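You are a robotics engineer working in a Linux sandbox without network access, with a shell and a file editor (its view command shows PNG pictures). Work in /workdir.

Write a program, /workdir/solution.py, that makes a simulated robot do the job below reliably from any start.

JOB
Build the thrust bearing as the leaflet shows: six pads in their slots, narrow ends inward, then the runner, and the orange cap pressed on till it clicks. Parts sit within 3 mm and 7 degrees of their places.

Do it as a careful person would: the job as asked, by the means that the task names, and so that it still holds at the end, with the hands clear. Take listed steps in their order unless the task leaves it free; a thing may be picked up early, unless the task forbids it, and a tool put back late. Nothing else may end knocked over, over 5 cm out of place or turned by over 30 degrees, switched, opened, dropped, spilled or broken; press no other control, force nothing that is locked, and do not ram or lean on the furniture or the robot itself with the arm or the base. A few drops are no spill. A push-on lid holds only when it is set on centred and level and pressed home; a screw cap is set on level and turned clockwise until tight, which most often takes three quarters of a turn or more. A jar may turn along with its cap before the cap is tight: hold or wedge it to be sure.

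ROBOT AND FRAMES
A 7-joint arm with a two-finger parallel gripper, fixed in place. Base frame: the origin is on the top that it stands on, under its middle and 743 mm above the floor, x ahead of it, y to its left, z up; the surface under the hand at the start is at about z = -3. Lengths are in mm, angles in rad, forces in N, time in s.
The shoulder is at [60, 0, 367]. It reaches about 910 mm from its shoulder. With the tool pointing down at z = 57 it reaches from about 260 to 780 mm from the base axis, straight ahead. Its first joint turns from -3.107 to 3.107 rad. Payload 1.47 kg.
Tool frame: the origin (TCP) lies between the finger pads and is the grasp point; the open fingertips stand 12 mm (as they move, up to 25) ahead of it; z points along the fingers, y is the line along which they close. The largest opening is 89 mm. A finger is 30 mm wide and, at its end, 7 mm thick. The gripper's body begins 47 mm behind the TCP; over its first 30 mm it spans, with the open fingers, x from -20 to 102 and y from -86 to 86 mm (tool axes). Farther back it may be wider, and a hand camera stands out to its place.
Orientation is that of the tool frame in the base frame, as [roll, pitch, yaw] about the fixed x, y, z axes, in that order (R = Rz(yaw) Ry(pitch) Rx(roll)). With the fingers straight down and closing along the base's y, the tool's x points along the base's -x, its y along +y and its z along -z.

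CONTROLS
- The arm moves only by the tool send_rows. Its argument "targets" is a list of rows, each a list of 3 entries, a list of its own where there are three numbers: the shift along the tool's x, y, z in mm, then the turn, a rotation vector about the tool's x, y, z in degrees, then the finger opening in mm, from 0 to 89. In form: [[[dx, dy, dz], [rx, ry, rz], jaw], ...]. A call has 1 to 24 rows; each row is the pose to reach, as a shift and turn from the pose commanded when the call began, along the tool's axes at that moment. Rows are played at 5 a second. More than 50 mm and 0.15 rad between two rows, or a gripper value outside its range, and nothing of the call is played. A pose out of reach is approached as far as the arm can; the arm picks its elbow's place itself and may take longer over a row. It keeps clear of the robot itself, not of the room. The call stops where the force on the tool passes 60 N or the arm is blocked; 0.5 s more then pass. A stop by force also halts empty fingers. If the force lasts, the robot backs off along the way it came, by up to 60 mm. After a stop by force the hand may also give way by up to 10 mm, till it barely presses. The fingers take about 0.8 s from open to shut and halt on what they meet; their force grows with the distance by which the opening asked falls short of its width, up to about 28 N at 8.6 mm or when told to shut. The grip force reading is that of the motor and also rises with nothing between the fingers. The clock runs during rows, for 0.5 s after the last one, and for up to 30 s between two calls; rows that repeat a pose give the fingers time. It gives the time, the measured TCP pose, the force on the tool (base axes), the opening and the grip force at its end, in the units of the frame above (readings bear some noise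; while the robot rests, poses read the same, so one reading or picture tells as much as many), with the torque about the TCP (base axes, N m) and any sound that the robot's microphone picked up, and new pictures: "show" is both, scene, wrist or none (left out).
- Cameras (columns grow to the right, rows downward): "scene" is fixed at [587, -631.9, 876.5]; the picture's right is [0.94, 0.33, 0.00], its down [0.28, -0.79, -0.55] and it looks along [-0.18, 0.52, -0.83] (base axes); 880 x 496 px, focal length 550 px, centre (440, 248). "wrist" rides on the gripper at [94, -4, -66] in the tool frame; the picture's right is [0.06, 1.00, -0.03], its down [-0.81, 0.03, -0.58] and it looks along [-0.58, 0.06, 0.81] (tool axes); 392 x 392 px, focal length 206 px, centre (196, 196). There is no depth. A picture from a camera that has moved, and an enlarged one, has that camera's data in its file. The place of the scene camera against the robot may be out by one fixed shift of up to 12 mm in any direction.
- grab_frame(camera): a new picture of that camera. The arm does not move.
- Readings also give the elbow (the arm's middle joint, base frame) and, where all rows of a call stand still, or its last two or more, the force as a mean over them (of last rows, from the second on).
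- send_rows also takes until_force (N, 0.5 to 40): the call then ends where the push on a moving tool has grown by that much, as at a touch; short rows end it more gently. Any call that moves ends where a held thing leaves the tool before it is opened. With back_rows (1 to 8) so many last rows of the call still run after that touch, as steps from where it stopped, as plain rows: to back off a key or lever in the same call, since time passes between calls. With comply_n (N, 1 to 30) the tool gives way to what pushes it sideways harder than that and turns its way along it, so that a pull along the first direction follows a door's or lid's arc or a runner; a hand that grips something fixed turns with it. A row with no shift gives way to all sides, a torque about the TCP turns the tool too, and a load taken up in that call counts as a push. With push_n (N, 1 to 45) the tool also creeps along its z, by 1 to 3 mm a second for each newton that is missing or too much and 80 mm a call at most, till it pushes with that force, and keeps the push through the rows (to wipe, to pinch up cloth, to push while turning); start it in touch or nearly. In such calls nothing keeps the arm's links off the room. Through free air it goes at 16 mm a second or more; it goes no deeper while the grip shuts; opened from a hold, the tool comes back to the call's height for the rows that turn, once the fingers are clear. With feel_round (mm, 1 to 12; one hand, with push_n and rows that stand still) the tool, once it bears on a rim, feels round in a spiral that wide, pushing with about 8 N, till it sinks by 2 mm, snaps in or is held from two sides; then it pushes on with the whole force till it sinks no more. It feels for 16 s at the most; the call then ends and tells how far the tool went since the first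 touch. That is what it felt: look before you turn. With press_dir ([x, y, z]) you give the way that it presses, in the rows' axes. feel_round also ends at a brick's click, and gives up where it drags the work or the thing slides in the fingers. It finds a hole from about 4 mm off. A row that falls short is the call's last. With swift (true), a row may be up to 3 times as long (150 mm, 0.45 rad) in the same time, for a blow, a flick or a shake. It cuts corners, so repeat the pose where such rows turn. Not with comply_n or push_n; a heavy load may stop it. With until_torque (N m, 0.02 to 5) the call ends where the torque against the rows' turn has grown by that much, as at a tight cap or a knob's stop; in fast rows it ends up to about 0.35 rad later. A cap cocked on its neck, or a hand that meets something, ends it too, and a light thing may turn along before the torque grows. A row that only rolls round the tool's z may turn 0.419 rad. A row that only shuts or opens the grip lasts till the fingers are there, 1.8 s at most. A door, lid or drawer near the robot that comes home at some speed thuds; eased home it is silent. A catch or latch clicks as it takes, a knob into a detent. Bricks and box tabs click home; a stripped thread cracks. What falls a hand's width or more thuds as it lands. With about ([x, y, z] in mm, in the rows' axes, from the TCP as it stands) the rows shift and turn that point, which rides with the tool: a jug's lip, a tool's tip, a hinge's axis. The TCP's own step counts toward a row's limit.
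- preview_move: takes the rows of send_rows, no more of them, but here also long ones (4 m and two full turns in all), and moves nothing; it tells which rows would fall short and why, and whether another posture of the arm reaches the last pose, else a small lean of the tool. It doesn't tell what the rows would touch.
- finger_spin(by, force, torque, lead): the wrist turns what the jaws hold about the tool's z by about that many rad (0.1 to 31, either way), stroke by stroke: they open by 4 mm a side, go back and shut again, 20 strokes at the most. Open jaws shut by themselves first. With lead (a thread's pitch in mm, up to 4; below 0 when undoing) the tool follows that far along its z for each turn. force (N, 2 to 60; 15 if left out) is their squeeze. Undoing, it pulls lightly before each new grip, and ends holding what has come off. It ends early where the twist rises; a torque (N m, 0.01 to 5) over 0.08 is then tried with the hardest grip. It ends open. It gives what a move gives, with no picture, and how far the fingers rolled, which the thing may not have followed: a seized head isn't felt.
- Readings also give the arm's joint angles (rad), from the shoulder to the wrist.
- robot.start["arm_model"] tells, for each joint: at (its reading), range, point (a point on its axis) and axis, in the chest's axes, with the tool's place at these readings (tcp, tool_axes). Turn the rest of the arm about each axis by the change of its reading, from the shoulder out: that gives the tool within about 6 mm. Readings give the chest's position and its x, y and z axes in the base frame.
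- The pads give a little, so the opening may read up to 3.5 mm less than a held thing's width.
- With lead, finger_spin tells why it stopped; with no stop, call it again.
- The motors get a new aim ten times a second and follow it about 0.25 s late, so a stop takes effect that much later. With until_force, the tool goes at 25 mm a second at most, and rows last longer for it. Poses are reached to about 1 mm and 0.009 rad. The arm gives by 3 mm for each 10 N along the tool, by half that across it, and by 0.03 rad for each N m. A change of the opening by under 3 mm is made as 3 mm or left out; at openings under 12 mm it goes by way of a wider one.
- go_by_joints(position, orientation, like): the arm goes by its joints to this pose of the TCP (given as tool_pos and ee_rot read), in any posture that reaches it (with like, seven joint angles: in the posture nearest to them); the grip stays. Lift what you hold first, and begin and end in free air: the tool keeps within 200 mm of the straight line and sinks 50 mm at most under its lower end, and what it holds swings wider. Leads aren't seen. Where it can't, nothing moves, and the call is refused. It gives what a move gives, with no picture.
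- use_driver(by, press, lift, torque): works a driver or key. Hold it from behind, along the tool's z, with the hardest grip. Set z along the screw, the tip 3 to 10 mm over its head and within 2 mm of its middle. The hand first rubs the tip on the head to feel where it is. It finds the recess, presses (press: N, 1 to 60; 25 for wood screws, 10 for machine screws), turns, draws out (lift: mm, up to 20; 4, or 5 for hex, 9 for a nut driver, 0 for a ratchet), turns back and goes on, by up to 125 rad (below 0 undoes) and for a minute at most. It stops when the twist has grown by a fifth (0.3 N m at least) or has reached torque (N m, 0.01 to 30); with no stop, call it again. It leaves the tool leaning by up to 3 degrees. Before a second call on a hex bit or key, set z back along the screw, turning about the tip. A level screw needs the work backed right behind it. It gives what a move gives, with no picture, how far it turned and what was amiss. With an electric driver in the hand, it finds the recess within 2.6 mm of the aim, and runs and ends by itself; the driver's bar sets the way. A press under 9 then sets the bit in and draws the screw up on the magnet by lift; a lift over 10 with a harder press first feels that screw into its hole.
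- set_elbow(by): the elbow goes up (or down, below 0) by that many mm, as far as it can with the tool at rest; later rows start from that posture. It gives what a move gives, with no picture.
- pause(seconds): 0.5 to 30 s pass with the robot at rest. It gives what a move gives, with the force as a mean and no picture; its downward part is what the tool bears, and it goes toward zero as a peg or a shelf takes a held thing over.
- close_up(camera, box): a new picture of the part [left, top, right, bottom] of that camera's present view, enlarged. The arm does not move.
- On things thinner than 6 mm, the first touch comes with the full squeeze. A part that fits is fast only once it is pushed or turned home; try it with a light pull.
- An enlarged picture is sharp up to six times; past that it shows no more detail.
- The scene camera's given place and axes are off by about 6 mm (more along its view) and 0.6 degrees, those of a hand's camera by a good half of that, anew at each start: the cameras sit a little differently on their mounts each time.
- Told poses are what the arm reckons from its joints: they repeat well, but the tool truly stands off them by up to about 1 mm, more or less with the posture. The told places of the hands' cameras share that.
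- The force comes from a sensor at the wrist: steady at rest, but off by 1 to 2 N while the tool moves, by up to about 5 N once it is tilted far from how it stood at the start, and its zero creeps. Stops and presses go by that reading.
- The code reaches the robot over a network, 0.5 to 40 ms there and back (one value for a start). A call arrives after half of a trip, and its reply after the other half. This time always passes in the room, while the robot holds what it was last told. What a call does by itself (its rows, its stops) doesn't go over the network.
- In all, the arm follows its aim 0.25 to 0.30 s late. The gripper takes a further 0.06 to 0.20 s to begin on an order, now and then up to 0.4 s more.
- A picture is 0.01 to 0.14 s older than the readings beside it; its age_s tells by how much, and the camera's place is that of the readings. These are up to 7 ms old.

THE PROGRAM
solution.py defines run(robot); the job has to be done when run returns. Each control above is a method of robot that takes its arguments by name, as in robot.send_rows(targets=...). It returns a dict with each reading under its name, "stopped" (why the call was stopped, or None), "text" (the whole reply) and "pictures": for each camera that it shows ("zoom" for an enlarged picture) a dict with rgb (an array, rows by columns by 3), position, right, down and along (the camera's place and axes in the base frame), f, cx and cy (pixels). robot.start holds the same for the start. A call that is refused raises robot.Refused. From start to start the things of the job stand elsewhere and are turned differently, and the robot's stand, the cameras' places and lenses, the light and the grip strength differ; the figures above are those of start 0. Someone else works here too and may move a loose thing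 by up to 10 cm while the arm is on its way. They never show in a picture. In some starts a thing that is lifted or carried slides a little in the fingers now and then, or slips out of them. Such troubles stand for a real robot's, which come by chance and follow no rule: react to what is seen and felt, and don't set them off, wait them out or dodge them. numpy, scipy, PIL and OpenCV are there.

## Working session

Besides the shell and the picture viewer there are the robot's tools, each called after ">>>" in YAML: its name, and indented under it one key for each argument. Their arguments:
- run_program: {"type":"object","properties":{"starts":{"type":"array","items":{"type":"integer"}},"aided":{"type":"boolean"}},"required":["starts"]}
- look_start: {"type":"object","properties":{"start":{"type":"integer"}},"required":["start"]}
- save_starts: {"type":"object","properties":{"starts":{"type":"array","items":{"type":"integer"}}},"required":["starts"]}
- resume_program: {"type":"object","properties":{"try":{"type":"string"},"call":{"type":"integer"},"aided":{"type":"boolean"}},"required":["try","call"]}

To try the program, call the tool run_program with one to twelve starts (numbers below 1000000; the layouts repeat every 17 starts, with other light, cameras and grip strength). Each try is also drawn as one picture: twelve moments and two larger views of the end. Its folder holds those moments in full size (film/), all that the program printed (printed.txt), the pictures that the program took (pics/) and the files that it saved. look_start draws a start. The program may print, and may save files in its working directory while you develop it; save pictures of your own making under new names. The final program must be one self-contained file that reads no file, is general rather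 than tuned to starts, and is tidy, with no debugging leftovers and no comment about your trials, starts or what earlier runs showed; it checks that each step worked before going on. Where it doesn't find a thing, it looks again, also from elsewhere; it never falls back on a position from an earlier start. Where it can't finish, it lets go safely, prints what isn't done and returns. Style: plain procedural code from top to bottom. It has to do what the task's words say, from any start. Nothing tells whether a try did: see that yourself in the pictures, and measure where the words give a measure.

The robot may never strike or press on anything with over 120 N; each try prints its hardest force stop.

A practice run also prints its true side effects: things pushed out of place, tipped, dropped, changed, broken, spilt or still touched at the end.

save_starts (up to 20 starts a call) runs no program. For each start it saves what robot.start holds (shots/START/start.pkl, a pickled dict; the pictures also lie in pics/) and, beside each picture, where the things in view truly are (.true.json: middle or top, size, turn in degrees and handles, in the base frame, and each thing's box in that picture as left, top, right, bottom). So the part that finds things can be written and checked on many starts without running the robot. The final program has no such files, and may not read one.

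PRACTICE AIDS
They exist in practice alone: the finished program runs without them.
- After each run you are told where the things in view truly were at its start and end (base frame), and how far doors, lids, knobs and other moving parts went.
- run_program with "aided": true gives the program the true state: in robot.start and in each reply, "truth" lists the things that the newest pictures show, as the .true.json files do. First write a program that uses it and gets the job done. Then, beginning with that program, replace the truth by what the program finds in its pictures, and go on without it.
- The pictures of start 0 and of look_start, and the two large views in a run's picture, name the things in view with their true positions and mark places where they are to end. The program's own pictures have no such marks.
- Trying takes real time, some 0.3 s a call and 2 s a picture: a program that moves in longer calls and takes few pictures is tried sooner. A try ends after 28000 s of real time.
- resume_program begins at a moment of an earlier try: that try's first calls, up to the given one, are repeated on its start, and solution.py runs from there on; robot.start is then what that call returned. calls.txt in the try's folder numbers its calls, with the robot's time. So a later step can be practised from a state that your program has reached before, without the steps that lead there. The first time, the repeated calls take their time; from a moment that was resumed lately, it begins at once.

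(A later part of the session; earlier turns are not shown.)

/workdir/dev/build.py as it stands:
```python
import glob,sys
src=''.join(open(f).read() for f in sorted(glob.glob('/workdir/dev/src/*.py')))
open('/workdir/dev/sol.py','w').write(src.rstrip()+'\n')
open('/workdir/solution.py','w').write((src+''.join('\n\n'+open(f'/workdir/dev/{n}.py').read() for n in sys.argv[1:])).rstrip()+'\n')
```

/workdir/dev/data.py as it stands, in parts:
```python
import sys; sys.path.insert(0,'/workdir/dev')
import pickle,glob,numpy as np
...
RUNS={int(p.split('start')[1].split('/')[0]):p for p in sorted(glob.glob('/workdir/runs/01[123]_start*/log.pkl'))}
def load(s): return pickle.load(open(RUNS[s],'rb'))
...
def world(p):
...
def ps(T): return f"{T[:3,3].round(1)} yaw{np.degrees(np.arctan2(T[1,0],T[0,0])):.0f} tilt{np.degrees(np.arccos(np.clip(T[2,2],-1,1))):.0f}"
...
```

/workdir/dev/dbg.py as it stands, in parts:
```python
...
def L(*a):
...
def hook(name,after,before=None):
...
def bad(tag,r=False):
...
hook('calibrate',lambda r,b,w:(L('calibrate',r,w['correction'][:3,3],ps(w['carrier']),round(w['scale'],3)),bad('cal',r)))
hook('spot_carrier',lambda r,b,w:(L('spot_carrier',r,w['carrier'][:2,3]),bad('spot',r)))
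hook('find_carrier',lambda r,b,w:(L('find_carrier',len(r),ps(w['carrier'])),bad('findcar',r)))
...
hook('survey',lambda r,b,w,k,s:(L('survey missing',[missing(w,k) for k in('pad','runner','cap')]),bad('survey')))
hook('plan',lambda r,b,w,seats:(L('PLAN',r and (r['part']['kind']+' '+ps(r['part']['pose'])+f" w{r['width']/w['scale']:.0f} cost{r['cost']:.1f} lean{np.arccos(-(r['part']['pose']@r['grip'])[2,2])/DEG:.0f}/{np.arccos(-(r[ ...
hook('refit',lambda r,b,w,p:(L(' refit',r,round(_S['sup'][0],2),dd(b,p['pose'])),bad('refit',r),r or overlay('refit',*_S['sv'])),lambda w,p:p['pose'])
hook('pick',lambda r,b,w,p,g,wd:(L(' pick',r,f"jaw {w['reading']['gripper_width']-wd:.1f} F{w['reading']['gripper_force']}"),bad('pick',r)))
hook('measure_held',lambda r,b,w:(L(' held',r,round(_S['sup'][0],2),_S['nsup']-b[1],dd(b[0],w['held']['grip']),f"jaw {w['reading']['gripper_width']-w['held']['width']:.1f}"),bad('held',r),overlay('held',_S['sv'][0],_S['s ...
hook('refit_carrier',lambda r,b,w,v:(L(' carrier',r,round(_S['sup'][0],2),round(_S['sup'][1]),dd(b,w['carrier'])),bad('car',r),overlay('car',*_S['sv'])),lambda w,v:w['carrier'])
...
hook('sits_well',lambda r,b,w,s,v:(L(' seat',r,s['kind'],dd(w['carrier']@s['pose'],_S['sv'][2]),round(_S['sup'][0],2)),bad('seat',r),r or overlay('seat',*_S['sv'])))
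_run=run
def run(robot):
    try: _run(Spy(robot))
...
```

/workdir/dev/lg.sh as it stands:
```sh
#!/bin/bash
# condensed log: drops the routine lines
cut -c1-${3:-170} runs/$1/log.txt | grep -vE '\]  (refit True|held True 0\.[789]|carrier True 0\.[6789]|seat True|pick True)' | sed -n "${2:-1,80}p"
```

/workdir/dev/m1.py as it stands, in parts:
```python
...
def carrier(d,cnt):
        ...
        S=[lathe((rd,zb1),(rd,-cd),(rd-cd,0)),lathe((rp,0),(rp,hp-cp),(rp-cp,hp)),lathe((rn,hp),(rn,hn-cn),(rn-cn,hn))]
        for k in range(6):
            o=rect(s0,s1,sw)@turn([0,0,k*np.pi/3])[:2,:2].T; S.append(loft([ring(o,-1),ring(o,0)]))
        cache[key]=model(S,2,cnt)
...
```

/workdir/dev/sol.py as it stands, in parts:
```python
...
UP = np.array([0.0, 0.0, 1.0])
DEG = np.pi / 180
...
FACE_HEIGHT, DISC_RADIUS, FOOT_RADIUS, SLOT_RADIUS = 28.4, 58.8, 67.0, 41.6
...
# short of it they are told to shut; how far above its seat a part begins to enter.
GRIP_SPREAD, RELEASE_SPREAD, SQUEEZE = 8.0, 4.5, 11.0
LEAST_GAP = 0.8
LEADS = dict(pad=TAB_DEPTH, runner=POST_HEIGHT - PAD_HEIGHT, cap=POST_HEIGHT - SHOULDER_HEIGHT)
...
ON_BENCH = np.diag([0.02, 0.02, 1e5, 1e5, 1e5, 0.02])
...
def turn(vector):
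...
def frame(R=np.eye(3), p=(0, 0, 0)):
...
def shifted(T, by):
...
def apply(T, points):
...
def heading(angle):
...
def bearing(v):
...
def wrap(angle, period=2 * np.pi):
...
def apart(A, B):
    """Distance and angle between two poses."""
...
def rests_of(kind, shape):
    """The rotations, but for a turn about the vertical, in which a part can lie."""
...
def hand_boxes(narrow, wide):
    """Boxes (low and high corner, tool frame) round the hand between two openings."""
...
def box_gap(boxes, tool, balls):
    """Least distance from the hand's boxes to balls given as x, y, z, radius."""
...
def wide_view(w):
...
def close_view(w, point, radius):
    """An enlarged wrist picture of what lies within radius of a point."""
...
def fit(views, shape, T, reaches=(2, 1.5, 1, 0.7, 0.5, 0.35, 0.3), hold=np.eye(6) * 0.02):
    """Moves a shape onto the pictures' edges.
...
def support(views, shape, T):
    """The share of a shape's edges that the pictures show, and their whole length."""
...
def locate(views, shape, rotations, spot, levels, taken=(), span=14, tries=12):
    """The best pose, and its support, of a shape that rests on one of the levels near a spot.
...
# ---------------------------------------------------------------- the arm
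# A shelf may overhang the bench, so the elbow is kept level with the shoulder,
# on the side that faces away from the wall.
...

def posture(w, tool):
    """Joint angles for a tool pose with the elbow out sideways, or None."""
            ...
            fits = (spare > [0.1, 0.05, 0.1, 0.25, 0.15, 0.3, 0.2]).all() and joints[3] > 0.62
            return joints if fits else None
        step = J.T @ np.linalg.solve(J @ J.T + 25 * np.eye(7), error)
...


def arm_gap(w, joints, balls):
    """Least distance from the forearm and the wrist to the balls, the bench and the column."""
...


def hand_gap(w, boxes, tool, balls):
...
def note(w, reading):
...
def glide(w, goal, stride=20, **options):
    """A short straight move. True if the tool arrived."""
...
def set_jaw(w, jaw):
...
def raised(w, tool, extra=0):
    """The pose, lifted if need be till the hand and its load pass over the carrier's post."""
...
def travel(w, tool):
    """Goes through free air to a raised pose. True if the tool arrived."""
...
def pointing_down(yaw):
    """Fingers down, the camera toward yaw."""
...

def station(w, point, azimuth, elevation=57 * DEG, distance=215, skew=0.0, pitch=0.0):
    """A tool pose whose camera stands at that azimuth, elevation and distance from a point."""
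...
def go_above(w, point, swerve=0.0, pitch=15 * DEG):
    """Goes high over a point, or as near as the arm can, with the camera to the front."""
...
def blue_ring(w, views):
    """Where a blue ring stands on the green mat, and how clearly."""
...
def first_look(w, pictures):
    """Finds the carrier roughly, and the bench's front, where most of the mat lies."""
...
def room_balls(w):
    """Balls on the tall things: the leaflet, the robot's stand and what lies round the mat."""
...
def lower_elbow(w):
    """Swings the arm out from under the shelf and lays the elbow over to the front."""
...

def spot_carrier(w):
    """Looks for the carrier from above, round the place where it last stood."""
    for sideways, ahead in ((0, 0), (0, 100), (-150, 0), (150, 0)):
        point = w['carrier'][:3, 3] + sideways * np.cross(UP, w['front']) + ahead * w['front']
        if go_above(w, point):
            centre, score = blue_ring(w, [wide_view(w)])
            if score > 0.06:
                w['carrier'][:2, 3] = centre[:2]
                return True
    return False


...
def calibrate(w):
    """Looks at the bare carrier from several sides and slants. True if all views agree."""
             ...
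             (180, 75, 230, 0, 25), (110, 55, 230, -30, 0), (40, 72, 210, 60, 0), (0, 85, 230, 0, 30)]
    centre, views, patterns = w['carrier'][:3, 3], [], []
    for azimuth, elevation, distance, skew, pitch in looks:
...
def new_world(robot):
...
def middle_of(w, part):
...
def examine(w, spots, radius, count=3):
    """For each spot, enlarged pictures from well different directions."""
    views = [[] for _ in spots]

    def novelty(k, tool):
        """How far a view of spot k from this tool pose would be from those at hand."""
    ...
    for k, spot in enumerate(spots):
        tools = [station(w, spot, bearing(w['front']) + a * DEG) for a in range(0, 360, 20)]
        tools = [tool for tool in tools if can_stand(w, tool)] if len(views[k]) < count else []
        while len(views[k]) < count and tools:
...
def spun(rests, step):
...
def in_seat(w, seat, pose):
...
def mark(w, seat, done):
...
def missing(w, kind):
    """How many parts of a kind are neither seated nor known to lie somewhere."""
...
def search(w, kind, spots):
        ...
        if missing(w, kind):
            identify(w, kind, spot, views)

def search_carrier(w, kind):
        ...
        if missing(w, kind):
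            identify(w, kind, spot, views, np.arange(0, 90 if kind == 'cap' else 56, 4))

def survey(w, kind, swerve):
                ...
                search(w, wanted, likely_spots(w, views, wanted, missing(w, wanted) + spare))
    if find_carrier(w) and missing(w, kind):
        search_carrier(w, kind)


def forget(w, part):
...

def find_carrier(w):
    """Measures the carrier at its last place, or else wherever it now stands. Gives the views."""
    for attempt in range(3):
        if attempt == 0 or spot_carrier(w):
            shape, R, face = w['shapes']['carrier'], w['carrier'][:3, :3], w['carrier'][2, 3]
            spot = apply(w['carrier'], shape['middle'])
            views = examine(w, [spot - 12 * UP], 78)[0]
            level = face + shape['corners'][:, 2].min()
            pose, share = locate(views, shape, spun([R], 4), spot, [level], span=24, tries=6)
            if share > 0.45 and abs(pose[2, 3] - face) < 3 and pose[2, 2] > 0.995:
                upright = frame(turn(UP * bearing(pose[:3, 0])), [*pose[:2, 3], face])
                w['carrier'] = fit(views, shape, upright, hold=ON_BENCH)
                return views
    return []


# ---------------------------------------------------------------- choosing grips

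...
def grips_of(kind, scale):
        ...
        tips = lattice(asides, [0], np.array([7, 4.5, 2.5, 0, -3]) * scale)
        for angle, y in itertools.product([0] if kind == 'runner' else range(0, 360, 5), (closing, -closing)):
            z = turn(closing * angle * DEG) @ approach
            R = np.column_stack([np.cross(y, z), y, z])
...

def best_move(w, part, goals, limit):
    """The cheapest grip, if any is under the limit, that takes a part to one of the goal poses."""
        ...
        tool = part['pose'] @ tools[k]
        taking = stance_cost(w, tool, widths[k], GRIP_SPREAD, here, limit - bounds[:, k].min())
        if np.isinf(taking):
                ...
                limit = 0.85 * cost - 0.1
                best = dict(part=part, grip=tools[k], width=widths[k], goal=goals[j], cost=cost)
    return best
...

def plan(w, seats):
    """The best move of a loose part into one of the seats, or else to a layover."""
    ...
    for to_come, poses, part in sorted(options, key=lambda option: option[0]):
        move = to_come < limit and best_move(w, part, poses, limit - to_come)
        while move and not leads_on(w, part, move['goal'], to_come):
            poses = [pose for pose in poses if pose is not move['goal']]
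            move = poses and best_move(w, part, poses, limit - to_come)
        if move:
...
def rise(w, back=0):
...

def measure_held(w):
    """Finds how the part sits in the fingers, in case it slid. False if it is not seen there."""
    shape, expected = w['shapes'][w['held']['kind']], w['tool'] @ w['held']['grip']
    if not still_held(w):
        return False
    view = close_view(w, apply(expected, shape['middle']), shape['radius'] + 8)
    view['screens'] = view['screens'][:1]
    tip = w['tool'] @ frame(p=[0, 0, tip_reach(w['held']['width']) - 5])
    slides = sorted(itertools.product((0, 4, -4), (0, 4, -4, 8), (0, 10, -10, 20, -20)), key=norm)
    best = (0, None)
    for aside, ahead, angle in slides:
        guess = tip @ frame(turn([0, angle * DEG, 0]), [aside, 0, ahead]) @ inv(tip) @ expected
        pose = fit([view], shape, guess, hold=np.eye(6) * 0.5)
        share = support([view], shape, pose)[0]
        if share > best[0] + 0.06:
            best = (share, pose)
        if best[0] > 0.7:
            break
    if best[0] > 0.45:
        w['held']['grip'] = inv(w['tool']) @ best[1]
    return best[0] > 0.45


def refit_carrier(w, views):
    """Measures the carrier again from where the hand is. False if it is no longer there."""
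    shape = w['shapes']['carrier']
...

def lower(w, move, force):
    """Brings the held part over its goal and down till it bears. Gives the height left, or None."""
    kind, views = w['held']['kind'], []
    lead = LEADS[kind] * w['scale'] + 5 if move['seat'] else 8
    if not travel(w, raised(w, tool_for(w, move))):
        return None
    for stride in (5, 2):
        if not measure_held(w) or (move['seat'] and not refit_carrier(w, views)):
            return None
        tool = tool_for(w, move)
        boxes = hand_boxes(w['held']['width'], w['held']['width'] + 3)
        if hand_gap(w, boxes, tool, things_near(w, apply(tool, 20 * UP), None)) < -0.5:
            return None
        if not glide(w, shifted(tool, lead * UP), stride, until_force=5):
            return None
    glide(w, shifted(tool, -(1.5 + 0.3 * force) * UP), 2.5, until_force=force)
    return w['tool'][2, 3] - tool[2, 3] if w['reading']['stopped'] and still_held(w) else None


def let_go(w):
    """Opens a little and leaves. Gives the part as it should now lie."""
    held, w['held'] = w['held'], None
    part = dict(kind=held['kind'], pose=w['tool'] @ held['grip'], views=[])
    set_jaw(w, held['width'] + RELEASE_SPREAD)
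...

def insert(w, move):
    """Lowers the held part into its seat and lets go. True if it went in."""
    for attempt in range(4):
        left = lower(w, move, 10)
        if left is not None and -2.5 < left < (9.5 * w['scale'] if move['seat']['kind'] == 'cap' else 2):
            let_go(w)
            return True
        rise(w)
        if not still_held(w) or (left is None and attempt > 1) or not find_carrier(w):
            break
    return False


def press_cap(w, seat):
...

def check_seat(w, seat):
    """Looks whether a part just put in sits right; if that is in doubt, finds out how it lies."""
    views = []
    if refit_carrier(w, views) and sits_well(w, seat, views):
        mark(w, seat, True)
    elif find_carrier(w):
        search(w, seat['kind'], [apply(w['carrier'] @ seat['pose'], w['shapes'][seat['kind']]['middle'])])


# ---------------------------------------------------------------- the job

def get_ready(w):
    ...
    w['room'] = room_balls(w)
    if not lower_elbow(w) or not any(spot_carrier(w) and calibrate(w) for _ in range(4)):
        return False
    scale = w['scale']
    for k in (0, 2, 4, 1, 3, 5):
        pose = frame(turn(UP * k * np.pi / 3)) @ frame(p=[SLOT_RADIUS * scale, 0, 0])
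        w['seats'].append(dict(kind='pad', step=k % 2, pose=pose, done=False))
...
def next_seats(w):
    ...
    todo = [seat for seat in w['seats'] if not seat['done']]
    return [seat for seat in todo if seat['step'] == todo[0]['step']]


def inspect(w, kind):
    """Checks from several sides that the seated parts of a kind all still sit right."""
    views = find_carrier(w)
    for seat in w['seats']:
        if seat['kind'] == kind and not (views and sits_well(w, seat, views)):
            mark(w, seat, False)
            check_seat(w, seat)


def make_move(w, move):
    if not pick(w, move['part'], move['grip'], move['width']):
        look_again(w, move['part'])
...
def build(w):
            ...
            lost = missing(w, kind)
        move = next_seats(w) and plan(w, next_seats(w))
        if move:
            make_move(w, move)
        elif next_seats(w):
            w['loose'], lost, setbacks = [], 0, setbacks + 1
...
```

```bash
cd /workdir && dev/lg.sh 016_start11 1,42 150
```

```text
[4 9s] spot_carrier True [436.0 -56.0]
[20 28s] calibrate True [ 1.9 -1.7  3.0] [435.8 -56.9  23.4] yaw35 tilt0 0.941
[31 47s] map 5 [454.9 698.2] leaf mid [688.4  98.7] -39 board [306.0  64.0  -3.3] yaw138 tilt0 3912
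[37 57s]  locate [ 650.0 -128.0   18.4] 3 -> [ 648.1 -128.1   22.4] yaw100 tilt0 0.72 1.2s
[43 64s]  locate [ 634.0 -260.0   10.8] 3 -> [ 630.5 -274.0    6.2] yaw-36 tilt0 0.77 0.5s
[65 82s]  locate [448.0  70.0  18.4] 3 -> [448.5  71.3   8.2] yaw-115 tilt0 0.93 0.8s
[65 82s]  locate [334.0  38.0  18.4] 3 -> [334.0  38.8  18.5] yaw138 tilt0 0.89 0.8s
[65 82s]  locate [228.0 -26.0  18.4] 1 -> [227.4 -26.7   9.7] yaw-77 tilt0 0.9 0.3s
[65 82s]  locate [330.0  86.0  18.4] 3 -> [330.0  83.7  17.5] yaw-158 tilt0 0.82 0.8s
[65 82s]  locate [272.0  42.0  18.4] 3 -> [273.0  43.3  17.7] yaw-171 tilt0 0.94 0.8s
[65 82s]  locate [352.0 164.0  18.4] 3 -> [351.3 168.9   7.3] yaw-33 tilt39 0.83 0.8s
[71 98s]  locate [435.8 -56.9  46.0] 3 -> [435.6 -56.6  46.5] yaw95 tilt0 0.86 0.9s
[71 98s] find_carrier 3 [435.7 -56.6  23.4] yaw95 tilt0
[71 98s] survey missing [0, 0, 0]
[71 98s] PLAN pad [272.8  43.3  15.3] yaw-171 tilt0 w42 cost1.8 lean15/15 camx1.0 -> SEAT 28.7s
[90 156s]  lower 0.5 d[0.3 0.5 0.5] r[ 0.2 -0.0 -0.2] [0.3, -0.2, 0.0] True
[94 161s] PLAN pad [333.9  38.9  16.0] yaw138 tilt0 w38 cost1.8 lean0/0 camx0.9 -> SEAT 18.4s
[113 204s]  lower -0.3 d[ 0.1  0.3 -0.3] r[-0.0 -0.1 -0.1] [-0.4, 0.4, 0.4] True
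[117 208s] PLAN pad [329.9  83.7  15.1] yaw-158 tilt0 w42 cost1.0 lean0/0 camx-1.0 -> SEAT 16.3s
[136 254s]  lower 0.6 d[0.1 0.2 0.6] r[-0.2  0.4  0.1] [-0.4, 0.0, 0.4] True
[140 259s] PLAN pad [448.5  71.2   5.8] yaw-115 tilt0 w42 cost1.7 lean0/0 camx-1.0 -> SEAT 15.3s
[159 300s]  lower 0.2 d[0.1 0.2 0.2] r[ 0.4  0.1 -0.1] [-0.8, 0.0, 0.1] True
[163 305s] PLAN pad [227.5 -26.8   7.2] yaw-77 tilt0 w28 cost0.9 lean25/25 camx0.0 -> [ 444.0 -292.0    5.3] yaw-120 tilt0 15.9s
[181 348s]  lower 0.1 d[0.8 0.4 0.1] r[ 0.1 -0.0 -0.2] [0.4, -0.2, -0.4] True
[191 360s]  locate [ 444.9 -291.4    7.8] 3 -> [ 444.9 -291.6    8.1] yaw-120 tilt1 0.9 0.7s
[191 360s] PLAN pad [ 444.8 -291.8    5.6] yaw-120 tilt1 w42 cost1.1 lean1/0 camx-1.0 -> SEAT 3.7s
[210 391s]  lower -0.0 d[ 0.1  0.2 -0.0] r[-0.1 -0.3  0.3] [-0.3, -0.3, 0.2] True
[214 396s] PLAN pad [351.0 167.3   5.5] yaw-33 tilt39 w28 cost1.9 lean15/35 camx-0.0 -> [ 444.0 -292.0    5.3] yaw30 tilt0 2.6s
[231 426s]  lower -1.1 d[ 0.2  0.4 -1.1] r[ 0.0  0.3 -0.4] [0.7, 0.2, -0.2] True
[241 439s]  locate [ 444.1 -291.7    6.6] 3 -> [ 446.4 -294.9    7.3] yaw29 tilt25 0.96 0.9s
[241 439s] PLAN pad [ 446.0 -293.9    5.0] yaw29 tilt25 w28 cost0.2 lean10/15 camx0.0 -> [ 444.0 -292.0    5.3] yaw30 tilt0 10.6s
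[258 478s]  lower 0.4 d[0.5 1.0 0.4] r[0.3 0.1 0.0] [-0.3, -0.2, 0.2] True
[267 488s]  locate [ 444.3 -291.0    8.1] 3 -> [ 444.1 -291.0    8.1] yaw30 tilt0 0.87 0.7s
[267 488s] PLAN pad [ 444.3 -290.9    5.7] yaw30 tilt0 w42 cost1.2 lean0/0 camx1.0 -> SEAT 3.0s
[286 519s]  lower 0.4 d[0.5 0.1 0.4] r[-0.3  0.1  0.0] [-0.2, -0.5, 0.0] True
[296 529s]  locate [435.3 -57.1  46.0] 3 -> [435.9 -56.5  46.3] yaw-145 tilt0 0.73 2.1s
[296 529s] find_carrier 3 [436.0 -56.6  23.4] yaw-145 tilt0
[296 529s] PLAN runner [ 648.1 -128.2    6.8] yaw100 tilt0 w37 cost0.4 lean0/0 camx-1.0 -> SEAT 0.1s
[315 559s]  lower 0.3 d[ 0.4 -0.2  0.3] r[-0.0 -0.0  0.1] [-0.6, -0.5, -3.0] True
[319 563s]  carrier False 0.39 2105 d[0.0 0.0 0.0] r[0.0 0.0 0.0]
[325 568s]  locate [435.5 -56.5  46.0] 3 -> [435.6 -56.7  46.1] yaw35 tilt0 0.35 2.2s
[327 575s] spot_carrier True [440.0 -56.0]
```

```bash
cd /workdir && export OMP_NUM_THREADS=1 OPENBLAS_NUM_THREADS=1; cp runs/016_start0/o355_loc292.jpg /tmp/a.jpg; cat > dev/t5.py <<'E'
# why no plan: statistics of the reasons
from data import *
import sol; from sol import *
import collections,time
w=world(sys.argv[1]); kind=sys.argv[2]
for part in [p for p in w['loose'] if p['kind']==kind]:
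    print(ps(part['pose']), 'in board', ps(inv(w['board'])@part['pose']))
    tools,widths,costs=w['grips'][kind].values()
    c=costs+lean_cost(w,part['pose'],tools,widths); here=things_near(w,middle_of(w,part),part)
    R=collections.Counter(); best=[]
    for k in np.flatnonzero(np.isfinite(c)):
        tool=part['pose']@tools[k]; boxes=hand_boxes(widths[k],widths[k]+float(sys.argv[3]) if len(sys.argv)>3 else widths[k]+GRIP_SPREAD)
        gap=min(hand_gap(w,boxes,backed(tool,b),here) for b in (0,14,32)); best.append((gap,k))
        if gap<LEAST_GAP: R['things']+=1; continue
        way=[tool,backed(tool),raised(w,backed(tool))]
        room=min(box_gap(boxes,T,w['room']) for T in way)
        if room<2: R['room']+=1; continue
        qs=[posture(w,T) for T in way]
        if any(q is None for q in qs): R['ik']+=1; continue
        g=min(arm_gap(w,q,w['room']) for q in qs)
        R['arm' if g<0 else 'ok']+=1
        if g<0: R['maxarm']=max(R.get('maxarm',-999),round(g))
    print(R); print([(round(g,1),round(widths[k]),round(c[k],1)) for g,k in sorted(best)[::-1][:6]])
E
python3 dev/t5.py runs/016_start0/d361_plan.pkl pad; python3 dev/t5.py runs/016_start0/d361_plan.pkl pad 4; python3 dev/t5.py runs/016_start8/d362_plan.pkl runner
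```

```text
[286.2  14.   16.4] yaw-98 tilt39 in board [34.7 32.9 19.7] yaw126 tilt39
Counter({'things': 3715, 'ik': 5, 'arm': 3, 'maxarm': -21})
[(np.float64(0.8), 29, np.float64(2.0)), (np.float64(0.8), 29, np.float64(1.7)), (np.float64(0.8), 29, np.float64(1.7)), (np.float64(0.8), 29, np.float64(1.6)), (np.float64(0.8), 29, np.float64(2.0)), (np.float64(0.8), 29, np.float64(1.7))]
[286.2  14.   16.4] yaw-98 tilt39 in board [34.7 32.9 19.7] yaw126 tilt39
Counter({'things': 3621, 'ik': 53, 'room': 22, 'ok': 15, 'arm': 12, 'maxarm': 0})
[(np.float64(1.6), 29, np.float64(2.0)), (np.float64(1.6), 29, np.float64(1.7)), (np.float64(1.6), 29, np.float64(1.7)), (np.float64(1.6), 29, np.float64(1.6)), (np.float64(1.6), 29, np.float64(2.0)), (np.float64(1.6), 29, np.float64(1.7))]
[268.  -90.    4.1] yaw-89 tilt0 in board [378.7 -18.5  11.1] yaw142 tilt0
Counter({'ik': 480})
[(30.0, 37, np.float64(1.7)), (30.0, 37, np.float64(1.5)), (30.0, 37, np.float64(1.7)), (30.0, 37, np.float64(1.5)), (30.0, 37, np.float64(1.5)), (30.0, 37, np.float64(1.5))]
```

View /tmp/a.jpg

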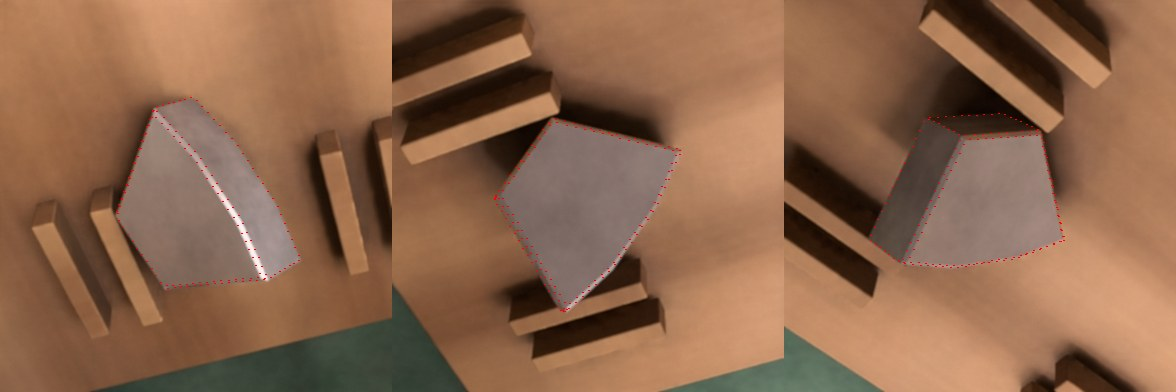

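```bash
cd /workdir && export OMP_NUM_THREADS=1 OPENBLAS_NUM_THREADS=1; cat > /tmp/t.py <<'E'
import sys; sys.path.insert(0,'/workdir/dev')
from data import *
import sol; from sol import *
import inspect
w=world('runs/016_start8/d362_plan.pkl'); print(w['arm']['range'].T, w['shoulder'], w['side'])
src=inspect.getsource(sol.posture).replace("return joints if fits else None","return joints, spare") if False else open('dev/src/40_arm.py').read()
s=src[src.index('def posture'):src.index('def arm_gap')].replace("return joints if fits else None","return joints, spare")
exec(s,sol.__dict__)
for x,y in((268,-90),(260,0),(280,0),(300,0),(240,0),(200,140),(160,145)):
  for z in (25,130,200):
    r=sol.posture(w,frame(pointing_down(-1.5),[x,y,z]))
    print(x,y,z,r and (r[0],r[1].min().round(2),r[1].argmin(),round(arm_gap(w,r[0],w['room']))))
E
python3 /tmp/t.py; grep -h REFUSED runs/01*/log.txt | cut -c1-200 | head
```

```text
[[-3.05 -2.02 -3.05 -0.05 -3.05 -1.66 -3.05]
 [ 3.05  2.06  3.05  3.16  3.05  3.11  3.05]] [ 60.1   0.  366.8] -1.0
268 -90 25 (array([-2.39,  1.53,  1.11,  2.89, -2.01,  1.42,  2.03]), np.float64(0.27), np.int64(3), -33)
268 -90 130 (array([-2.47,  1.58,  1.62,  2.97, -1.52,  1.59,  2.  ]), np.float64(0.19), np.int64(3), -39)
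268 -90 200 (array([-2.41,  1.61,  1.97,  2.91, -1.19,  1.7 ,  2.02]), np.float64(0.25), np.int64(3), -34)
260 0 25 (array([-2.09,  1.49,  1.05,  2.97, -2.07,  1.4 ,  2.4 ]), np.float64(0.19), np.int64(3), -55)
260 0 130 (array([-2.2 ,  1.59,  1.63,  3.07, -1.51,  1.59,  2.36]), np.float64(0.09), np.int64(3), -64)
260 0 200 (array([-2.11,  1.65,  2.02,  3.  , -1.14,  1.72,  2.39]), np.float64(0.16), np.int64(3), -57)
280 0 25 (array([-2.  ,  1.52,  1.1 ,  2.91, -2.02,  1.42,  2.43]), np.float64(0.25), np.int64(3), -39)
280 0 130 (array([-2.09,  1.58,  1.63,  2.99, -1.52,  1.59,  2.4 ]), np.float64(0.17), np.int64(3), -45)
280 0 200 (array([-2.02,  1.62,  1.98,  2.93, -1.18,  1.7 ,  2.42]), np.float64(0.23), np.int64(3), -40)
300 0 25 (array([-1.93,  1.55,  1.14,  2.85, -1.98,  1.43,  2.45]), np.float64(0.31), np.int64(3), -22)
300 0 130 (array([-1.99,  1.58,  1.62,  2.92, -1.52,  1.59,  2.43]), np.float64(0.24), np.int64(3), -26)
300 0 200 (array([-1.94,  1.6 ,  1.94,  2.87, -1.22,  1.69,  2.44]), np.float64(0.29), np.int64(3), -23)
240 0 25 (array([-2.18,  1.45,  1.  ,  3.03, -2.13,  1.39,  2.37]), np.float64(0.13), np.int64(3), -72)
240 0 130 (array([-2.34,  1.6 ,  1.64,  3.14, -1.5 ,  1.6 ,  2.3 ]), np.float64(0.02), np.int64(3), -84)
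240 0 200 (array([-2.21,  1.7 ,  2.07,  3.06, -1.08,  1.74,  2.35]), np.float64(0.1), np.int64(3), -75)
200 140 25 (array([-1.31,  1.48,  1.05,  2.98, -2.08,  1.4 , -3.1 ]), np.float64(-0.04), np.int64(6), -57)
200 140 130 (array([-1.43,  1.59,  1.63,  3.07, -1.51,  1.59, -3.14]), np.float64(-0.09), np.int64(6), -66)
200 140 200 (array([-1.34,  1.66,  2.02,  3.  , -1.13,  1.72, -3.11]), np.float64(-0.05), np.int64(6), -59)
160 145 25 (array([-1.23,  1.44,  0.99,  3.04, -2.14,  1.38, -2.96]), np.float64(0.1), np.int64(6), -75)
160 145 130 (array([-1.4 ,  1.6 ,  1.64,  3.16, -1.5 ,  1.6 , -3.03]), np.float64(0.0), np.int64(3), -88)
160 145 200 (array([-1.27,  1.71,  2.08,  3.07, -1.07,  1.74, -2.97]), np.float64(0.08), np.int64(6), -78)
```

```bash
cd /workdir && cat > dev/probe.py <<'E'
np.set_printoptions(suppress=True, precision=2, linewidth=200)
def run(robot):
    w=new_world(robot); first_look(w,robot.start['pictures']); w['room']=room_balls(w); lower_elbow(w)
    az=bearing(w['carrier'][:3,3]-w['shoulder']); print('side',w['side'],round(az,2))
    at=lambda r,z: frame(pointing_down(az+w['side']*0.5), w['shoulder']*[1,1,0]+r*heading(az)+z*UP)
    travel(w,at(280,150))
    for r in (240,220,205,190,175):
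        ok=glide(w,at(r,150),10); print(r,ok,round(apart(w['tool'],at(r,150))[0],1),np.array(w['reading']['joint angles']),w['reading']['elbow'][2],(w['reading']['stopped'] or '')[:60])
    for r in (240,220,205,190):
        glide(w,at(280,150),20); q=np.array(w['reading']['joint angles']); T=at(r,150)
        try:
            note(w,robot.go_by_joints(position=T[:3,3].tolist(),like=q.tolist(),orientation=Rotation.from_matrix(T[:3,:3]).as_euler('xyz').tolist())); print(r,'joints',w['reading']['elbow'][2],round(apart(w['tool'],T)[0],1))
        except robot.Refused as e: print(r,str(e)[:80])
E
python3 dev/build.py probe; python3 dev/lint.py; python3 - <<'E'
import pickle,glob
for p in sorted(glob.glob('/workdir/runs/016*/d031_map.pkl')): print(p,pickle.load(open(p,'rb'))['w']['side'])
E
```

```text
unused: []
unused local locate {'score'}
long lines: [874, 940, 947, 968, 1035]
/workdir/runs/016_start0/d031_map.pkl -1.0
/workdir/runs/016_start11/d031_map.pkl -1.0
/workdir/runs/016_start2/d031_map.pkl -1.0
/workdir/runs/016_start8/d031_map.pkl -1.0
```

```bash
cd /workdir && python3 - <<'E'
import sys; sys.path.insert(0,'dev')
from data import *
print({s:int(load(s)['w']['side']) for s in sorted(RUNS)})
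E
```

```text
{0: -1, 1: -1, 2: -1, 3: -1, 4: 1, 5: 1, 6: 1, 7: -1, 9: 1, 10: -1, 11: -1, 12: -1, 13: 1, 14: 1, 15: 1, 16: -1, 23: 1, 25: -1, 47: 1, 54: -1, 55: -1}
```

>>> run_program:
  starts: [8,4]
  aided: true

```text
start 8: the program ran to its end; ended at 20 s after 16 calls; force stops 0; side effects: none; picture: runs/017_start8/film.png
truly, at the start (base frame, mm): pad carrier middle [417.0, -188.0, 37.0], turned 125.0 degrees; thrust pad middle [613.0, -352.0, 5.0], turned -11.0 degrees; thrust pad middle [520.0, -430.0, 16.0], turned -51.0 degrees; thrust pad middle [340.0, 85.0, 5.0], turned 151.0 degrees; thrust pad middle [516.0, -322.0, 16.0], turned 129.0 degrees; thrust pad middle [466.0, -364.0, 16.0], turned 129.0 degrees; thrust pad middle [421.0, -327.0, 8.0], turned 44.0 degrees; carbon runner middle [268.0, -90.0, 21.0], turned 33.0 degrees; orange keeper cap middle [325.0, -7.0, 12.0], turned 77.0 degrees; runner board middle [277.0, -70.0, -1.0], turned 132.0 degrees; thrust bearing leaflet middle [636.0, -94.0, 126.0], turned -51.0 degrees; valve strainer middle [440.0, 224.0, 34.0], turned -14.0 degrees
truly, at the end (base frame, mm): pad carrier middle [417.0, -188.0, 37.0], turned 125.0 degrees; thrust pad middle [613.0, -352.0, 5.0], turned -11.0 degrees; thrust pad middle [520.0, -430.0, 16.0], turned -51.0 degrees; thrust pad middle [340.0, 85.0, 5.0], turned 151.0 degrees; thrust pad middle [516.0, -322.0, 16.0], turned 129.0 degrees; thrust pad middle [466.0, -364.0, 16.0], turned 129.0 degrees; thrust pad middle [421.0, -327.0, 8.0], turned 44.0 degrees; carbon runner middle [268.0, -90.0, 21.0], turned 33.0 degrees; orange keeper cap middle [325.0, -7.0, 12.0], turned 77.0 degrees; runner board middle [277.0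, -70.0, -1.0], turned 132.0 degrees; thrust bearing leaflet middle [636.0, -94.0, 126.0], turned -51.0 degrees; pad board middle [493.0, -397.0, 3.0], turned 129.0 degrees; valve strainer middle [440.0, 224.0, 34.0], turned -14.0 degrees
side -1.0 -0.44
240 True 1.3 [-2.44  1.52  1.72  2.92 -1.41  1.56  1.43] 389.0 
220 False 15.8 [-2.46  1.52  1.73  2.93 -1.41  1.56  1.42] 388.0 
205 False 31.0 [-2.46  1.52  1.73  2.93 -1.41  1.56  1.42] 388.0 
190 False 45.9 [-2.46  1.52  1.73  2.93 -1.41  1.56  1.42] 388.0 
175 False 60.9 [-2.46  1.52  1.73  2.93 -1.41  1.56  1.42] 388.0 
240 joints 401.0 0.5
220 it found no way there; nothing moved
205 it found no way there; nothing moved
190 it found no way there; nothing moved

start 4: the program ran to its end; ended at 21 s after 16 calls; force stops 0; side effects: none; picture: runs/017_start4/film.png
truly, at the start (base frame, mm): pad carrier middle [355.0, -410.0, 33.0], turned 99.0 degrees; thrust pad middle [641.0, -359.0, 13.0], turned 17.0 degrees; thrust pad middle [595.0, -370.0, 15.0], turned 81.0 degrees; thrust pad middle [589.0, -496.0, 13.0], turned -78.0 degrees; thrust pad middle [500.0, -349.0, 13.0], turned -49.0 degrees; thrust pad middle [512.0, -382.0, 14.0], turned 161.0 degrees; thrust pad middle [466.0, -423.0, 13.0], turned 148.0 degrees; carbon runner middle [152.0, -383.0, 19.0], turned 172.0 degrees; orange keeper cap middle [217.0, -251.0, 11.0], turned -6.0 degrees; pad board middle [548.0, -394.0, 2.0], turned 161.0 degrees
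truly, at the end (base frame, mm): pad carrier middle [355.0, -410.0, 33.0], turned 99.0 degrees; carbon runner middle [152.0, -383.0, 19.0], turned 172.0 degrees; orange keeper cap middle [217.0, -251.0, 11.0], turned -6.0 degrees; runner board middle [142.0, -322.0, -2.0], turned 167.0 degrees; blue work shorts middle [-70.0, -367.0, 27.0], its own corners (two of the hem, then the upper outer ends) [[-50.0, -322.0, -6.0], [-168.0, -305.0, -6.0], [-199.0, -411.0, -3.0], [-58.0, -463.0, -5.0]], the middle of its top edge [-148.0, -374.0, -6.0], 18% lying open; thrust bearing leaflet middle [267.0, -614.0, 125.0], turned 171.0 degrees
side 1.0 -0.93
240 True 0.6 [ 1.08  1.52 -1.72  2.92  1.42  1.55 -1.42] 387.9 
220 True 0.3 [ 1.16  1.55 -1.74  2.98  1.4   1.58 -1.4 ] 383.1 
205 True 0.8 [ 1.23  1.56 -1.75  3.03  1.39  1.58 -1.37] 378.9 
190 False 14.8 [ 1.24  1.56 -1.75  3.04  1.39  1.58 -1.37] 379.0 
175 False 29.8 [ 1.24  1.56 -1.75  3.04  1.39  1.58 -1.37] 379.0 
240 joints 404.0 0.6
220 joints 414.9 0.5
205 it found no way there; nothing moved
190 it found no way there; nothing moved
```

```bash
cd /workdir && grep -n '^\[3[678]' runs/016_start2/log.txt | cut -c1-150; ls runs/016_start2/o38* runs/016_start2/o131*; python3 - <<'E'
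from PIL import Image
import numpy as np
a=[Image.open('/workdir/runs/016_start2/'+n) for n in ('o380_held.jpg','o381_car.jpg','o131_loc477.jpg')]
im=Image.new('RGB',(1176,784)); im.paste(a[0],(0,0)); im.paste(a[1],(392,0)); im.paste(a[2],(0,392)); im.save('/tmp/a.jpg')
E
```

```text
4:[37 65s]  locate [652.0 236.0  13.6] 3 -> [652.7 238.1  17.5] yaw9 tilt0 0.63 1.1s
142:[360 594s]  held True 0.85 1 d[-0.3  0.2 -0.4] r[-0.0 -0.2  0.0] jaw 0.1
143:[361 594s]  carrier True 0.78 1014 d[ 0.0  0.0 -0.0] r[-0.0  0.0 -0.0]
144:[363 597s]  lower 0.2 d[0.3 0.5 0.2] r[ 0.0 -0.1 -0.0] [-0.2, -0.1, 0.4] True
145:[367 602s]  carrier True 0.66 1220 d[-0.0 -0.1  0.0] r[-0.0  0.0  0.0]
146:[367 602s]  seat True pad d[0.0 0.3 0.8] r[1.6 1.5 0.2] 0.67
147:[367 602s] PLAN pad [259.9 136.4  10.1] yaw-130 tilt0 w42 cost1.6 lean10/10 camx1.0 -> SEAT 4.5s
148:[370 613s]  refit True 0.82 d[ 0.0 -0.0 -0.0] r[ 0.0 -0.1 -0.0]
149:[372 616s]  refit True 0.88 d[-0.0  0.0  0.0] r[ 0.1  0.1 -0.0]
150:[378 626s]  pick True jaw -0.5 F26.7
151:[380 627s]  held True 0.26 60 d[7.7 0.0 0.9] r[ 1.3 20.9 -0.0] jaw -0.5
152:[381 627s]  carrier True 0.83 573 d[ 0.4  0.0 -0.0] r[ 0.0 -0.0  0.0]
153:[382 632s]  lower None d[-0.8  0.4 22.2] r[-1.7  0.6  0.1] [0.1, 0.3, 0.2] True
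runs/016_start2/o1313_loc456.jpg
runs/016_start2/o131_loc425.jpg
runs/016_start2/o131_loc451.jpg
runs/016_start2/o131_loc477.jpg
runs/016_start2/o380_held.jpg
runs/016_start2/o381_car.jpg
```

View /tmp/a.jpg

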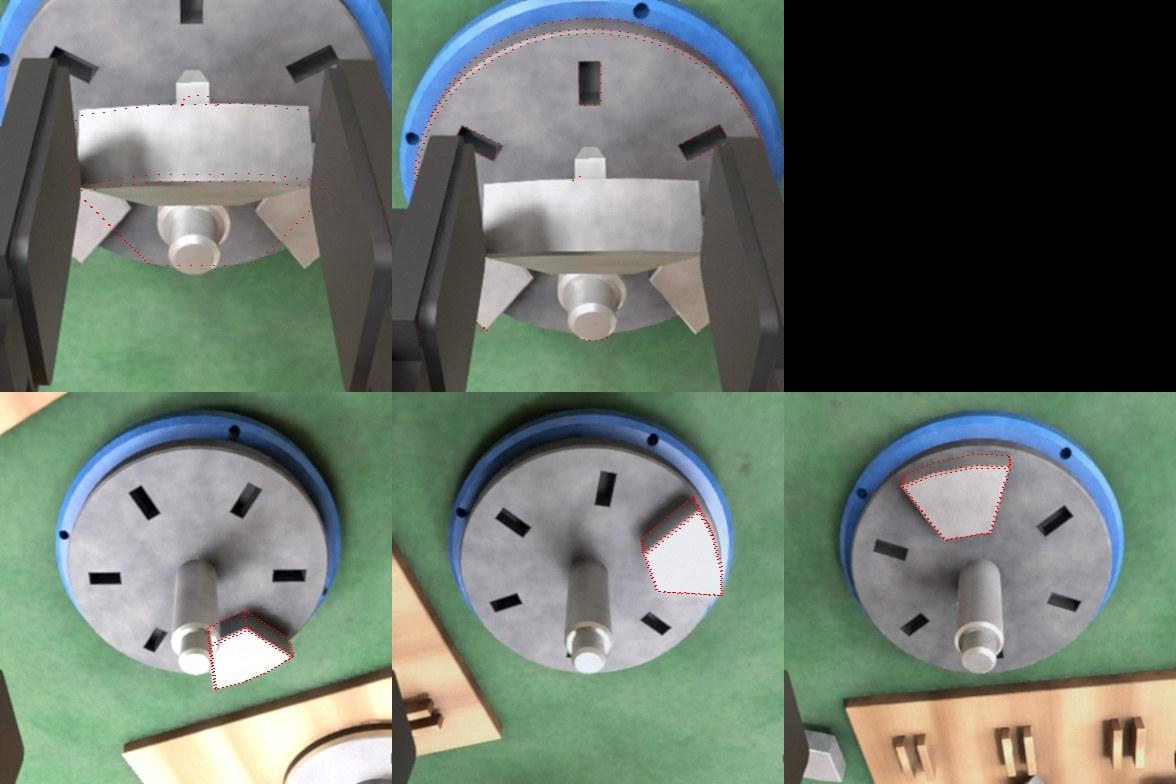

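```bash
cd /workdir/dev && cat > ed.py <<'E'
import glob,re
FILES=sorted(glob.glob('/workdir/dev/src/*.py'))
def sub(old,new):
    hits=[f for f in FILES if old in open(f).read()]
    assert len(hits)==1 and open(hits[0]).read().count(old)==1,(old,hits)
    s=open(hits[0]).read(); open(hits[0],'w').write(s.replace(old,new))
def body(name):
    for f in FILES:
        m=re.search(r'^def %s\(.*?(?=\n\n\n|\Z)'%name,open(f).read(),re.S|re.M)
        if m: return m.group(0).rstrip('\n')
    raise KeyError(name)
def put(text,name=None):
    "replaces function `name` (default: the first defined in text) by text"
    text=text.strip('\n'); sub(body(name or re.search(r'def (\w+)',text).group(1)),text)
def drop(name): sub(body(name)+'\n\n\n','')
E
python3 - <<'E'
from ed import *
put('''
def spot_carrier(w):
    """Looks from above, round the place where it last stood, for the carrier's rough place."""
    for sideways, ahead in ((0, 0), (0, 100), (-150, 0), (150, 0)):
        point = w['carrier'][:3, 3] + sideways * np.cross(UP, w['front']) + ahead * w['front']
        if go_above(w, point, pitch=0.0 if w['held'] else 15 * DEG):
            centre, score = blue_ring(w, [wide_view(w)])
            if score > 0.06:
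                return np.array([centre[0], centre[1], w['carrier'][2, 3]])
    return w['carrier'][:3, 3]
''')
sub("centre, views, patterns = w['carrier'][:3, 3], [], []","centre, views, patterns = spot_carrier(w), [], []")
sub("any(spot_carrier(w) and calibrate(w) for _ in range(4))","any(calibrate(w) for _ in range(4))")
put('''
def find_carrier(w):
    """Measures the carrier at its last place, or else wherever it now stands. Gives the views."""
    shape, old = w['shapes']['carrier'], w['carrier']
    filled = [seat['done'] for seat in w['seats'][:6]]
    alike = np.array([k * np.pi / 3 for k in range(6) if filled[k:] + filled[:k] == filled])
    for attempt in range(3):
        spot = (spot_carrier(w) if attempt else old[:3, 3]) + shape['middle']
        views = examine(w, [spot - 12 * UP], 78)[0]
        level = old[2, 3] + shape['corners'][:, 2].min()
        pose, share = locate(views, shape, spun([old[:3, :3]], 4), spot, [level], span=24, tries=7)
        if share > 0.45 and abs(pose[2, 3] - old[2, 3]) < 3 and pose[2, 2] > 0.995:
            yaw = min(bearing(pose[:3, 0]) + alike, key=lambda a: abs(wrap(a - bearing(old[:3, 0]))))
            w['carrier'] = fit(views, shape, frame(turn(UP * yaw), [*pose[:2, 3], old[2, 3]]), hold=ON_BENCH)
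            return views
    return []
''')
sub("    for k in (0, 2, 4, 1, 3, 5):\n","    for k in range(6):\n")
sub("if seat['step'] == todo[0]['step']]","if seat['step'] == min(other['step'] for other in todo)]")
sub("""        tools = [station(w, spot, bearing(w['front']) + a * DEG) for a in range(0, 360, 20)]
""","""        tools = [station(w, spot, bearing(w['front']) + azimuth * DEG, elevation * DEG, pitch=pitch * DEG)
                 for azimuth in range(0, 360, 20)]
""")
sub("""    views = [[] for _ in spots]
""","""    views = [[] for _ in spots]
    elevation, pitch = (67, -14) if w['held'] else (57, 0)
""")
sub("def station(w, point, azimuth, elevation=57 * DEG, distance=215,","def station(w, point, azimuth, elevation, distance=215,")
put('''
def identify(w, kind, spot, views):
    """Takes note of a part of that kind, as loose or seated, if the views show one at the spot."""
    shape = w['shapes'][kind]
    taken = [middle_of(w, part) for part in w['loose'] if part['kind'] == kind]
    seats = [seat for seat in w['seats'] if seat['kind'] == kind]
    taken += [apply(w['carrier'] @ seat['pose'], shape['middle']) for seat in seats if seat['done']]
    by_carrier = norm((spot - w['carrier'][:3, 3])[:2]) < FOOT_RADIUS * w['scale'] + 20
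    levels = w['floor'] + np.arange(0, (46 if kind == 'pad' else 95) if by_carrier else 22, 3.5)
    pose, share = locate(views, shape, spun(rests_of(kind, shape), 10), spot, levels, taken)
    part = dict(kind=kind, pose=pose, views=views)
    if share > 0.45 and all(norm(middle_of(w, part) - place) > 12 for place in taken):
        filled = [seat for seat in seats if in_seat(w, seat, pose)]
        if filled:
            mark(w, filled[0], True)
        elif share > 0.54:
            w['loose'].append(part)
''')
sub("identify(w, kind, spot, views, np.arange(0, 90 if kind == 'cap' else 56, 4))","identify(w, kind, spot, views)")
sub("""    if find_carrier(w) and missing(w, kind):
""","""    find_carrier(w)
    if missing(w, kind):
""")
sub("""        for angle, y in itertools.product([0] if kind == 'runner' else range(0, 360, 5), (closing, -closing)):
""","""        angles = range(-30, 31, 5) if kind == 'runner' else range(0, 360, 5)
        for angle, y in itertools.product(angles, (closing, -closing)):
""")
sub("def best_move(w, part, goals, limit):","def best_move(w, part, goals, limit, spread=GRIP_SPREAD):")
sub("stance_cost(w, tool, widths[k], GRIP_SPREAD, here,","stance_cost(w, tool, widths[k], spread, here,")
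sub("width=widths[k], goal=goals[j], cost=cost)","width=widths[k], spread=spread, goal=goals[j], cost=cost)")
sub("def plan(w, seats):","def plan(w, seats, spread):")
sub("move = to_come < limit and best_move(w, part, poses, limit - to_come)","move = to_come < limit and best_move(w, part, poses, limit - to_come, spread)")
sub("move = poses and best_move(w, part, poses, limit - to_come)","move = poses and best_move(w, part, poses, limit - to_come, spread)")
put('''
def pick(w, move):
    """Takes a part up. True if it came away in the fingers."""
    part, grip, width = move['part'], move['grip'], move['width']
    set_jaw(w, width + move['spread'])
    if reach_for(w, part, grip):
        set_jaw(w, width - SQUEEZE)
        start = w['tool']
        w['held'] = dict(kind=part['kind'], grip=inv(start) @ part['pose'], width=width)
        if still_held(w) and glide(w, shifted(start, 14 * UP), 4, until_force=10):
            forget(w, part)
            rise(w, 18)
            return True
        if still_held(w):
            glide(w, start, 4, until_force=15)
        w['held'] = None
        set_jaw(w, width + move['spread'])
    w['failed'].append(part['pose'] @ grip)
    rise(w, 25)
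    return False
''')
put('''
def measure_held(w):
    """Finds how the part sits in the fingers, in case it slid. False if it is not seen there."""
    held = w['held']
    shape = w['shapes'][held['kind']]
    if not still_held(w):
        return False
    view = close_view(w, apply(w['tool'] @ held['grip'], shape['middle']), shape['radius'] + 8)
    view['screens'] = view['screens'][:1]
    corners = apply(held['grip'], shape['corners'])
    pinch = frame(p=corners[np.abs(np.abs(corners[:, 1]) - held['width'] / 2).argsort()[:8]].mean(0))
    slides = itertools.product((0, 4, -4), (0, 4, -4, 8), range(-60, 61, 10))
    best = (0, None)
    for aside, ahead, angle in sorted(slides, key=norm):
        slide = pinch @ frame(turn([0, angle * DEG, 0]), [aside, 0, ahead]) @ inv(pinch)
        pose = fit([view], shape, w['tool'] @ slide @ held['grip'], hold=np.eye(6) * 0.5)
        share = support([view], shape, pose)[0]
        if share > best[0] + 0.05:
            best = (share, pose)
        if best[0] > 0.8:
            break
    if best[0] > 0.52:
        held['grip'] = inv(w['tool']) @ best[1]
    return best[0] > 0.52
''')
put('''
def lower(w, move, force):
    """Brings the held part over its goal and down till it bears. Gives the height left, or None."""
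    held, views = w['held'], []
    lead = LEADS[held['kind']] * w['scale'] + 5 if move['seat'] else 8
    boxes = hand_boxes(held['width'], held['width'] + 3)
    if not go_to_any(w, [raised(w, tool_for(w, move))], 0):
        return None
    for stride in (5, 2):
        if not measure_held(w):
            return None
        if move['seat'] and not refit_carrier(w, views):
            find_carrier(w)
            return None
        tool = tool_for(w, move)
        gap = hand_gap(w, boxes, tool, things_near(w, apply(tool, 20 * UP), None))
        if gap < -0.5 or apart(w['tool'], tool)[1] > 10 * DEG:
            return None
        if not glide(w, shifted(tool, lead * UP), stride, until_force=5):
            return None
    glide(w, shifted(tool, -(3 + force) * UP), 2.5, until_force=force)
    return w['tool'][2, 3] - tool[2, 3] if w['reading']['stopped'] and still_held(w) else None
''')
put('''
def can_stand(w, tool, margin=8):
    jaw = w['reading']['gripper_width']
    if box_gap(hand_boxes(jaw, jaw), tool, w['room']) < margin:
        return False
    joints = posture(w, tool)
    return joints is not None and arm_gap(w, joints, w['room']) > margin - 8
''')
put('''
def go_to_any(w, tools, margin=8):
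    return any(can_stand(w, tool, margin) and travel(w, tool) for tool in tools)
''')
put('''
def insert(w, move):
    """Lowers the held part into its seat and lets go. True if it went in."""
    for _ in range(4):
        left = lower(w, move, 8)
        if left is not None and -2.5 < left < (9.5 * w['scale'] if move['seat']['kind'] == 'cap' else 2):
            let_go(w)
            return True
        rise(w)
        if not still_held(w):
            break
    return False
''')
put('''
def check_seat(w, seat):
    """Looks whether the seat's part sits right; if that is in doubt, finds out how it lies."""
    mark(w, seat, True)
    views = []
    if not (refit_carrier(w, views) and sits_well(w, seat, views)):
        views = find_carrier(w)
        if not (views and sits_well(w, seat, views)):
            mark(w, seat, False)
            search_carrier(w, seat['kind'])
''')
put('''
def inspect(w, kind):
    """Checks from several sides that the seated parts of a kind all still sit right."""
    views = find_carrier(w)
    for seat in w['seats']:
        if seat['kind'] == kind and views and not sits_well(w, seat, views):
            check_seat(w, seat)
''')
sub("if not pick(w, move['part'], move['grip'], move['width']):","if not pick(w, move):")
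sub("        move = next_seats(w) and plan(w, next_seats(w))\n","        seats = next_seats(w)\n        move = seats and (plan(w, seats, GRIP_SPREAD) or plan(w, seats, TIGHT_SPREAD))\n")
sub("        elif next_seats(w):","        elif seats:")
sub("GRIP_SPREAD, RELEASE_SPREAD, SQUEEZE = 8.0, 4.5, 11.0","GRIP_SPREAD, TIGHT_SPREAD, RELEASE_SPREAD, SQUEEZE = 8.0, 4.0, 4.5, 11.0")
s=open('dbg.py').read()
s=s.replace("(L('spot_carrier',r,w['carrier'][:2,3]),bad('spot',r))","L('spot_carrier',r)")
s=s.replace("hook('plan',lambda r,b,w,seats:(L('PLAN',","hook('plan',lambda r,b,w,seats,sp:(L('PLAN',sp,")
s=s.replace("lambda r,b,w,p,g,wd:(L(' pick',r,f\"jaw {w['reading']['gripper_width']-wd:.1f}","lambda r,b,w,m:(L(' pick',r,f\"jaw {w['reading']['gripper_width']-m['width']:.1f}")
s=s.replace("_run=run\n","""def empties(w,views):
    sh=w['shapes']['pad']; o=[]
    for s in w['seats'][:6]:
        if not s['done'] and views:
            T=fit(views,sh,w['carrier']@s['pose'],hold=np.eye(6)*0.5); a,b=support(views,sh,T); o.append((round(a,2),round(b),bool(in_seat(w,s,T))))
    if o: L(' empty',*max(o))
hook('sits_well',lambda r,b,w,s,v:empties(w,v))
_run=run
""")
s=s.replace("(L(' held',r,round(_S['sup'][0],2),_S['nsup']-b[1],","(L(' held',r,round(support(_S['sv'][0],_S['sv'][1],w['tool']@w['held']['grip'])[0],2),_S['nsup']-b[1]-1,")
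open('dbg.py','w').write(s)
E
sed -i "s/seat True|pick True)/seat True|pick True|empty 0.[012])/" lg.sh
cd /workdir; python3 dev/build.py dbg; python3 dev/lint.py
```

```text
unused: []
unused local locate {'score'}
long lines: [874, 940, 947, 968, 1243]
```

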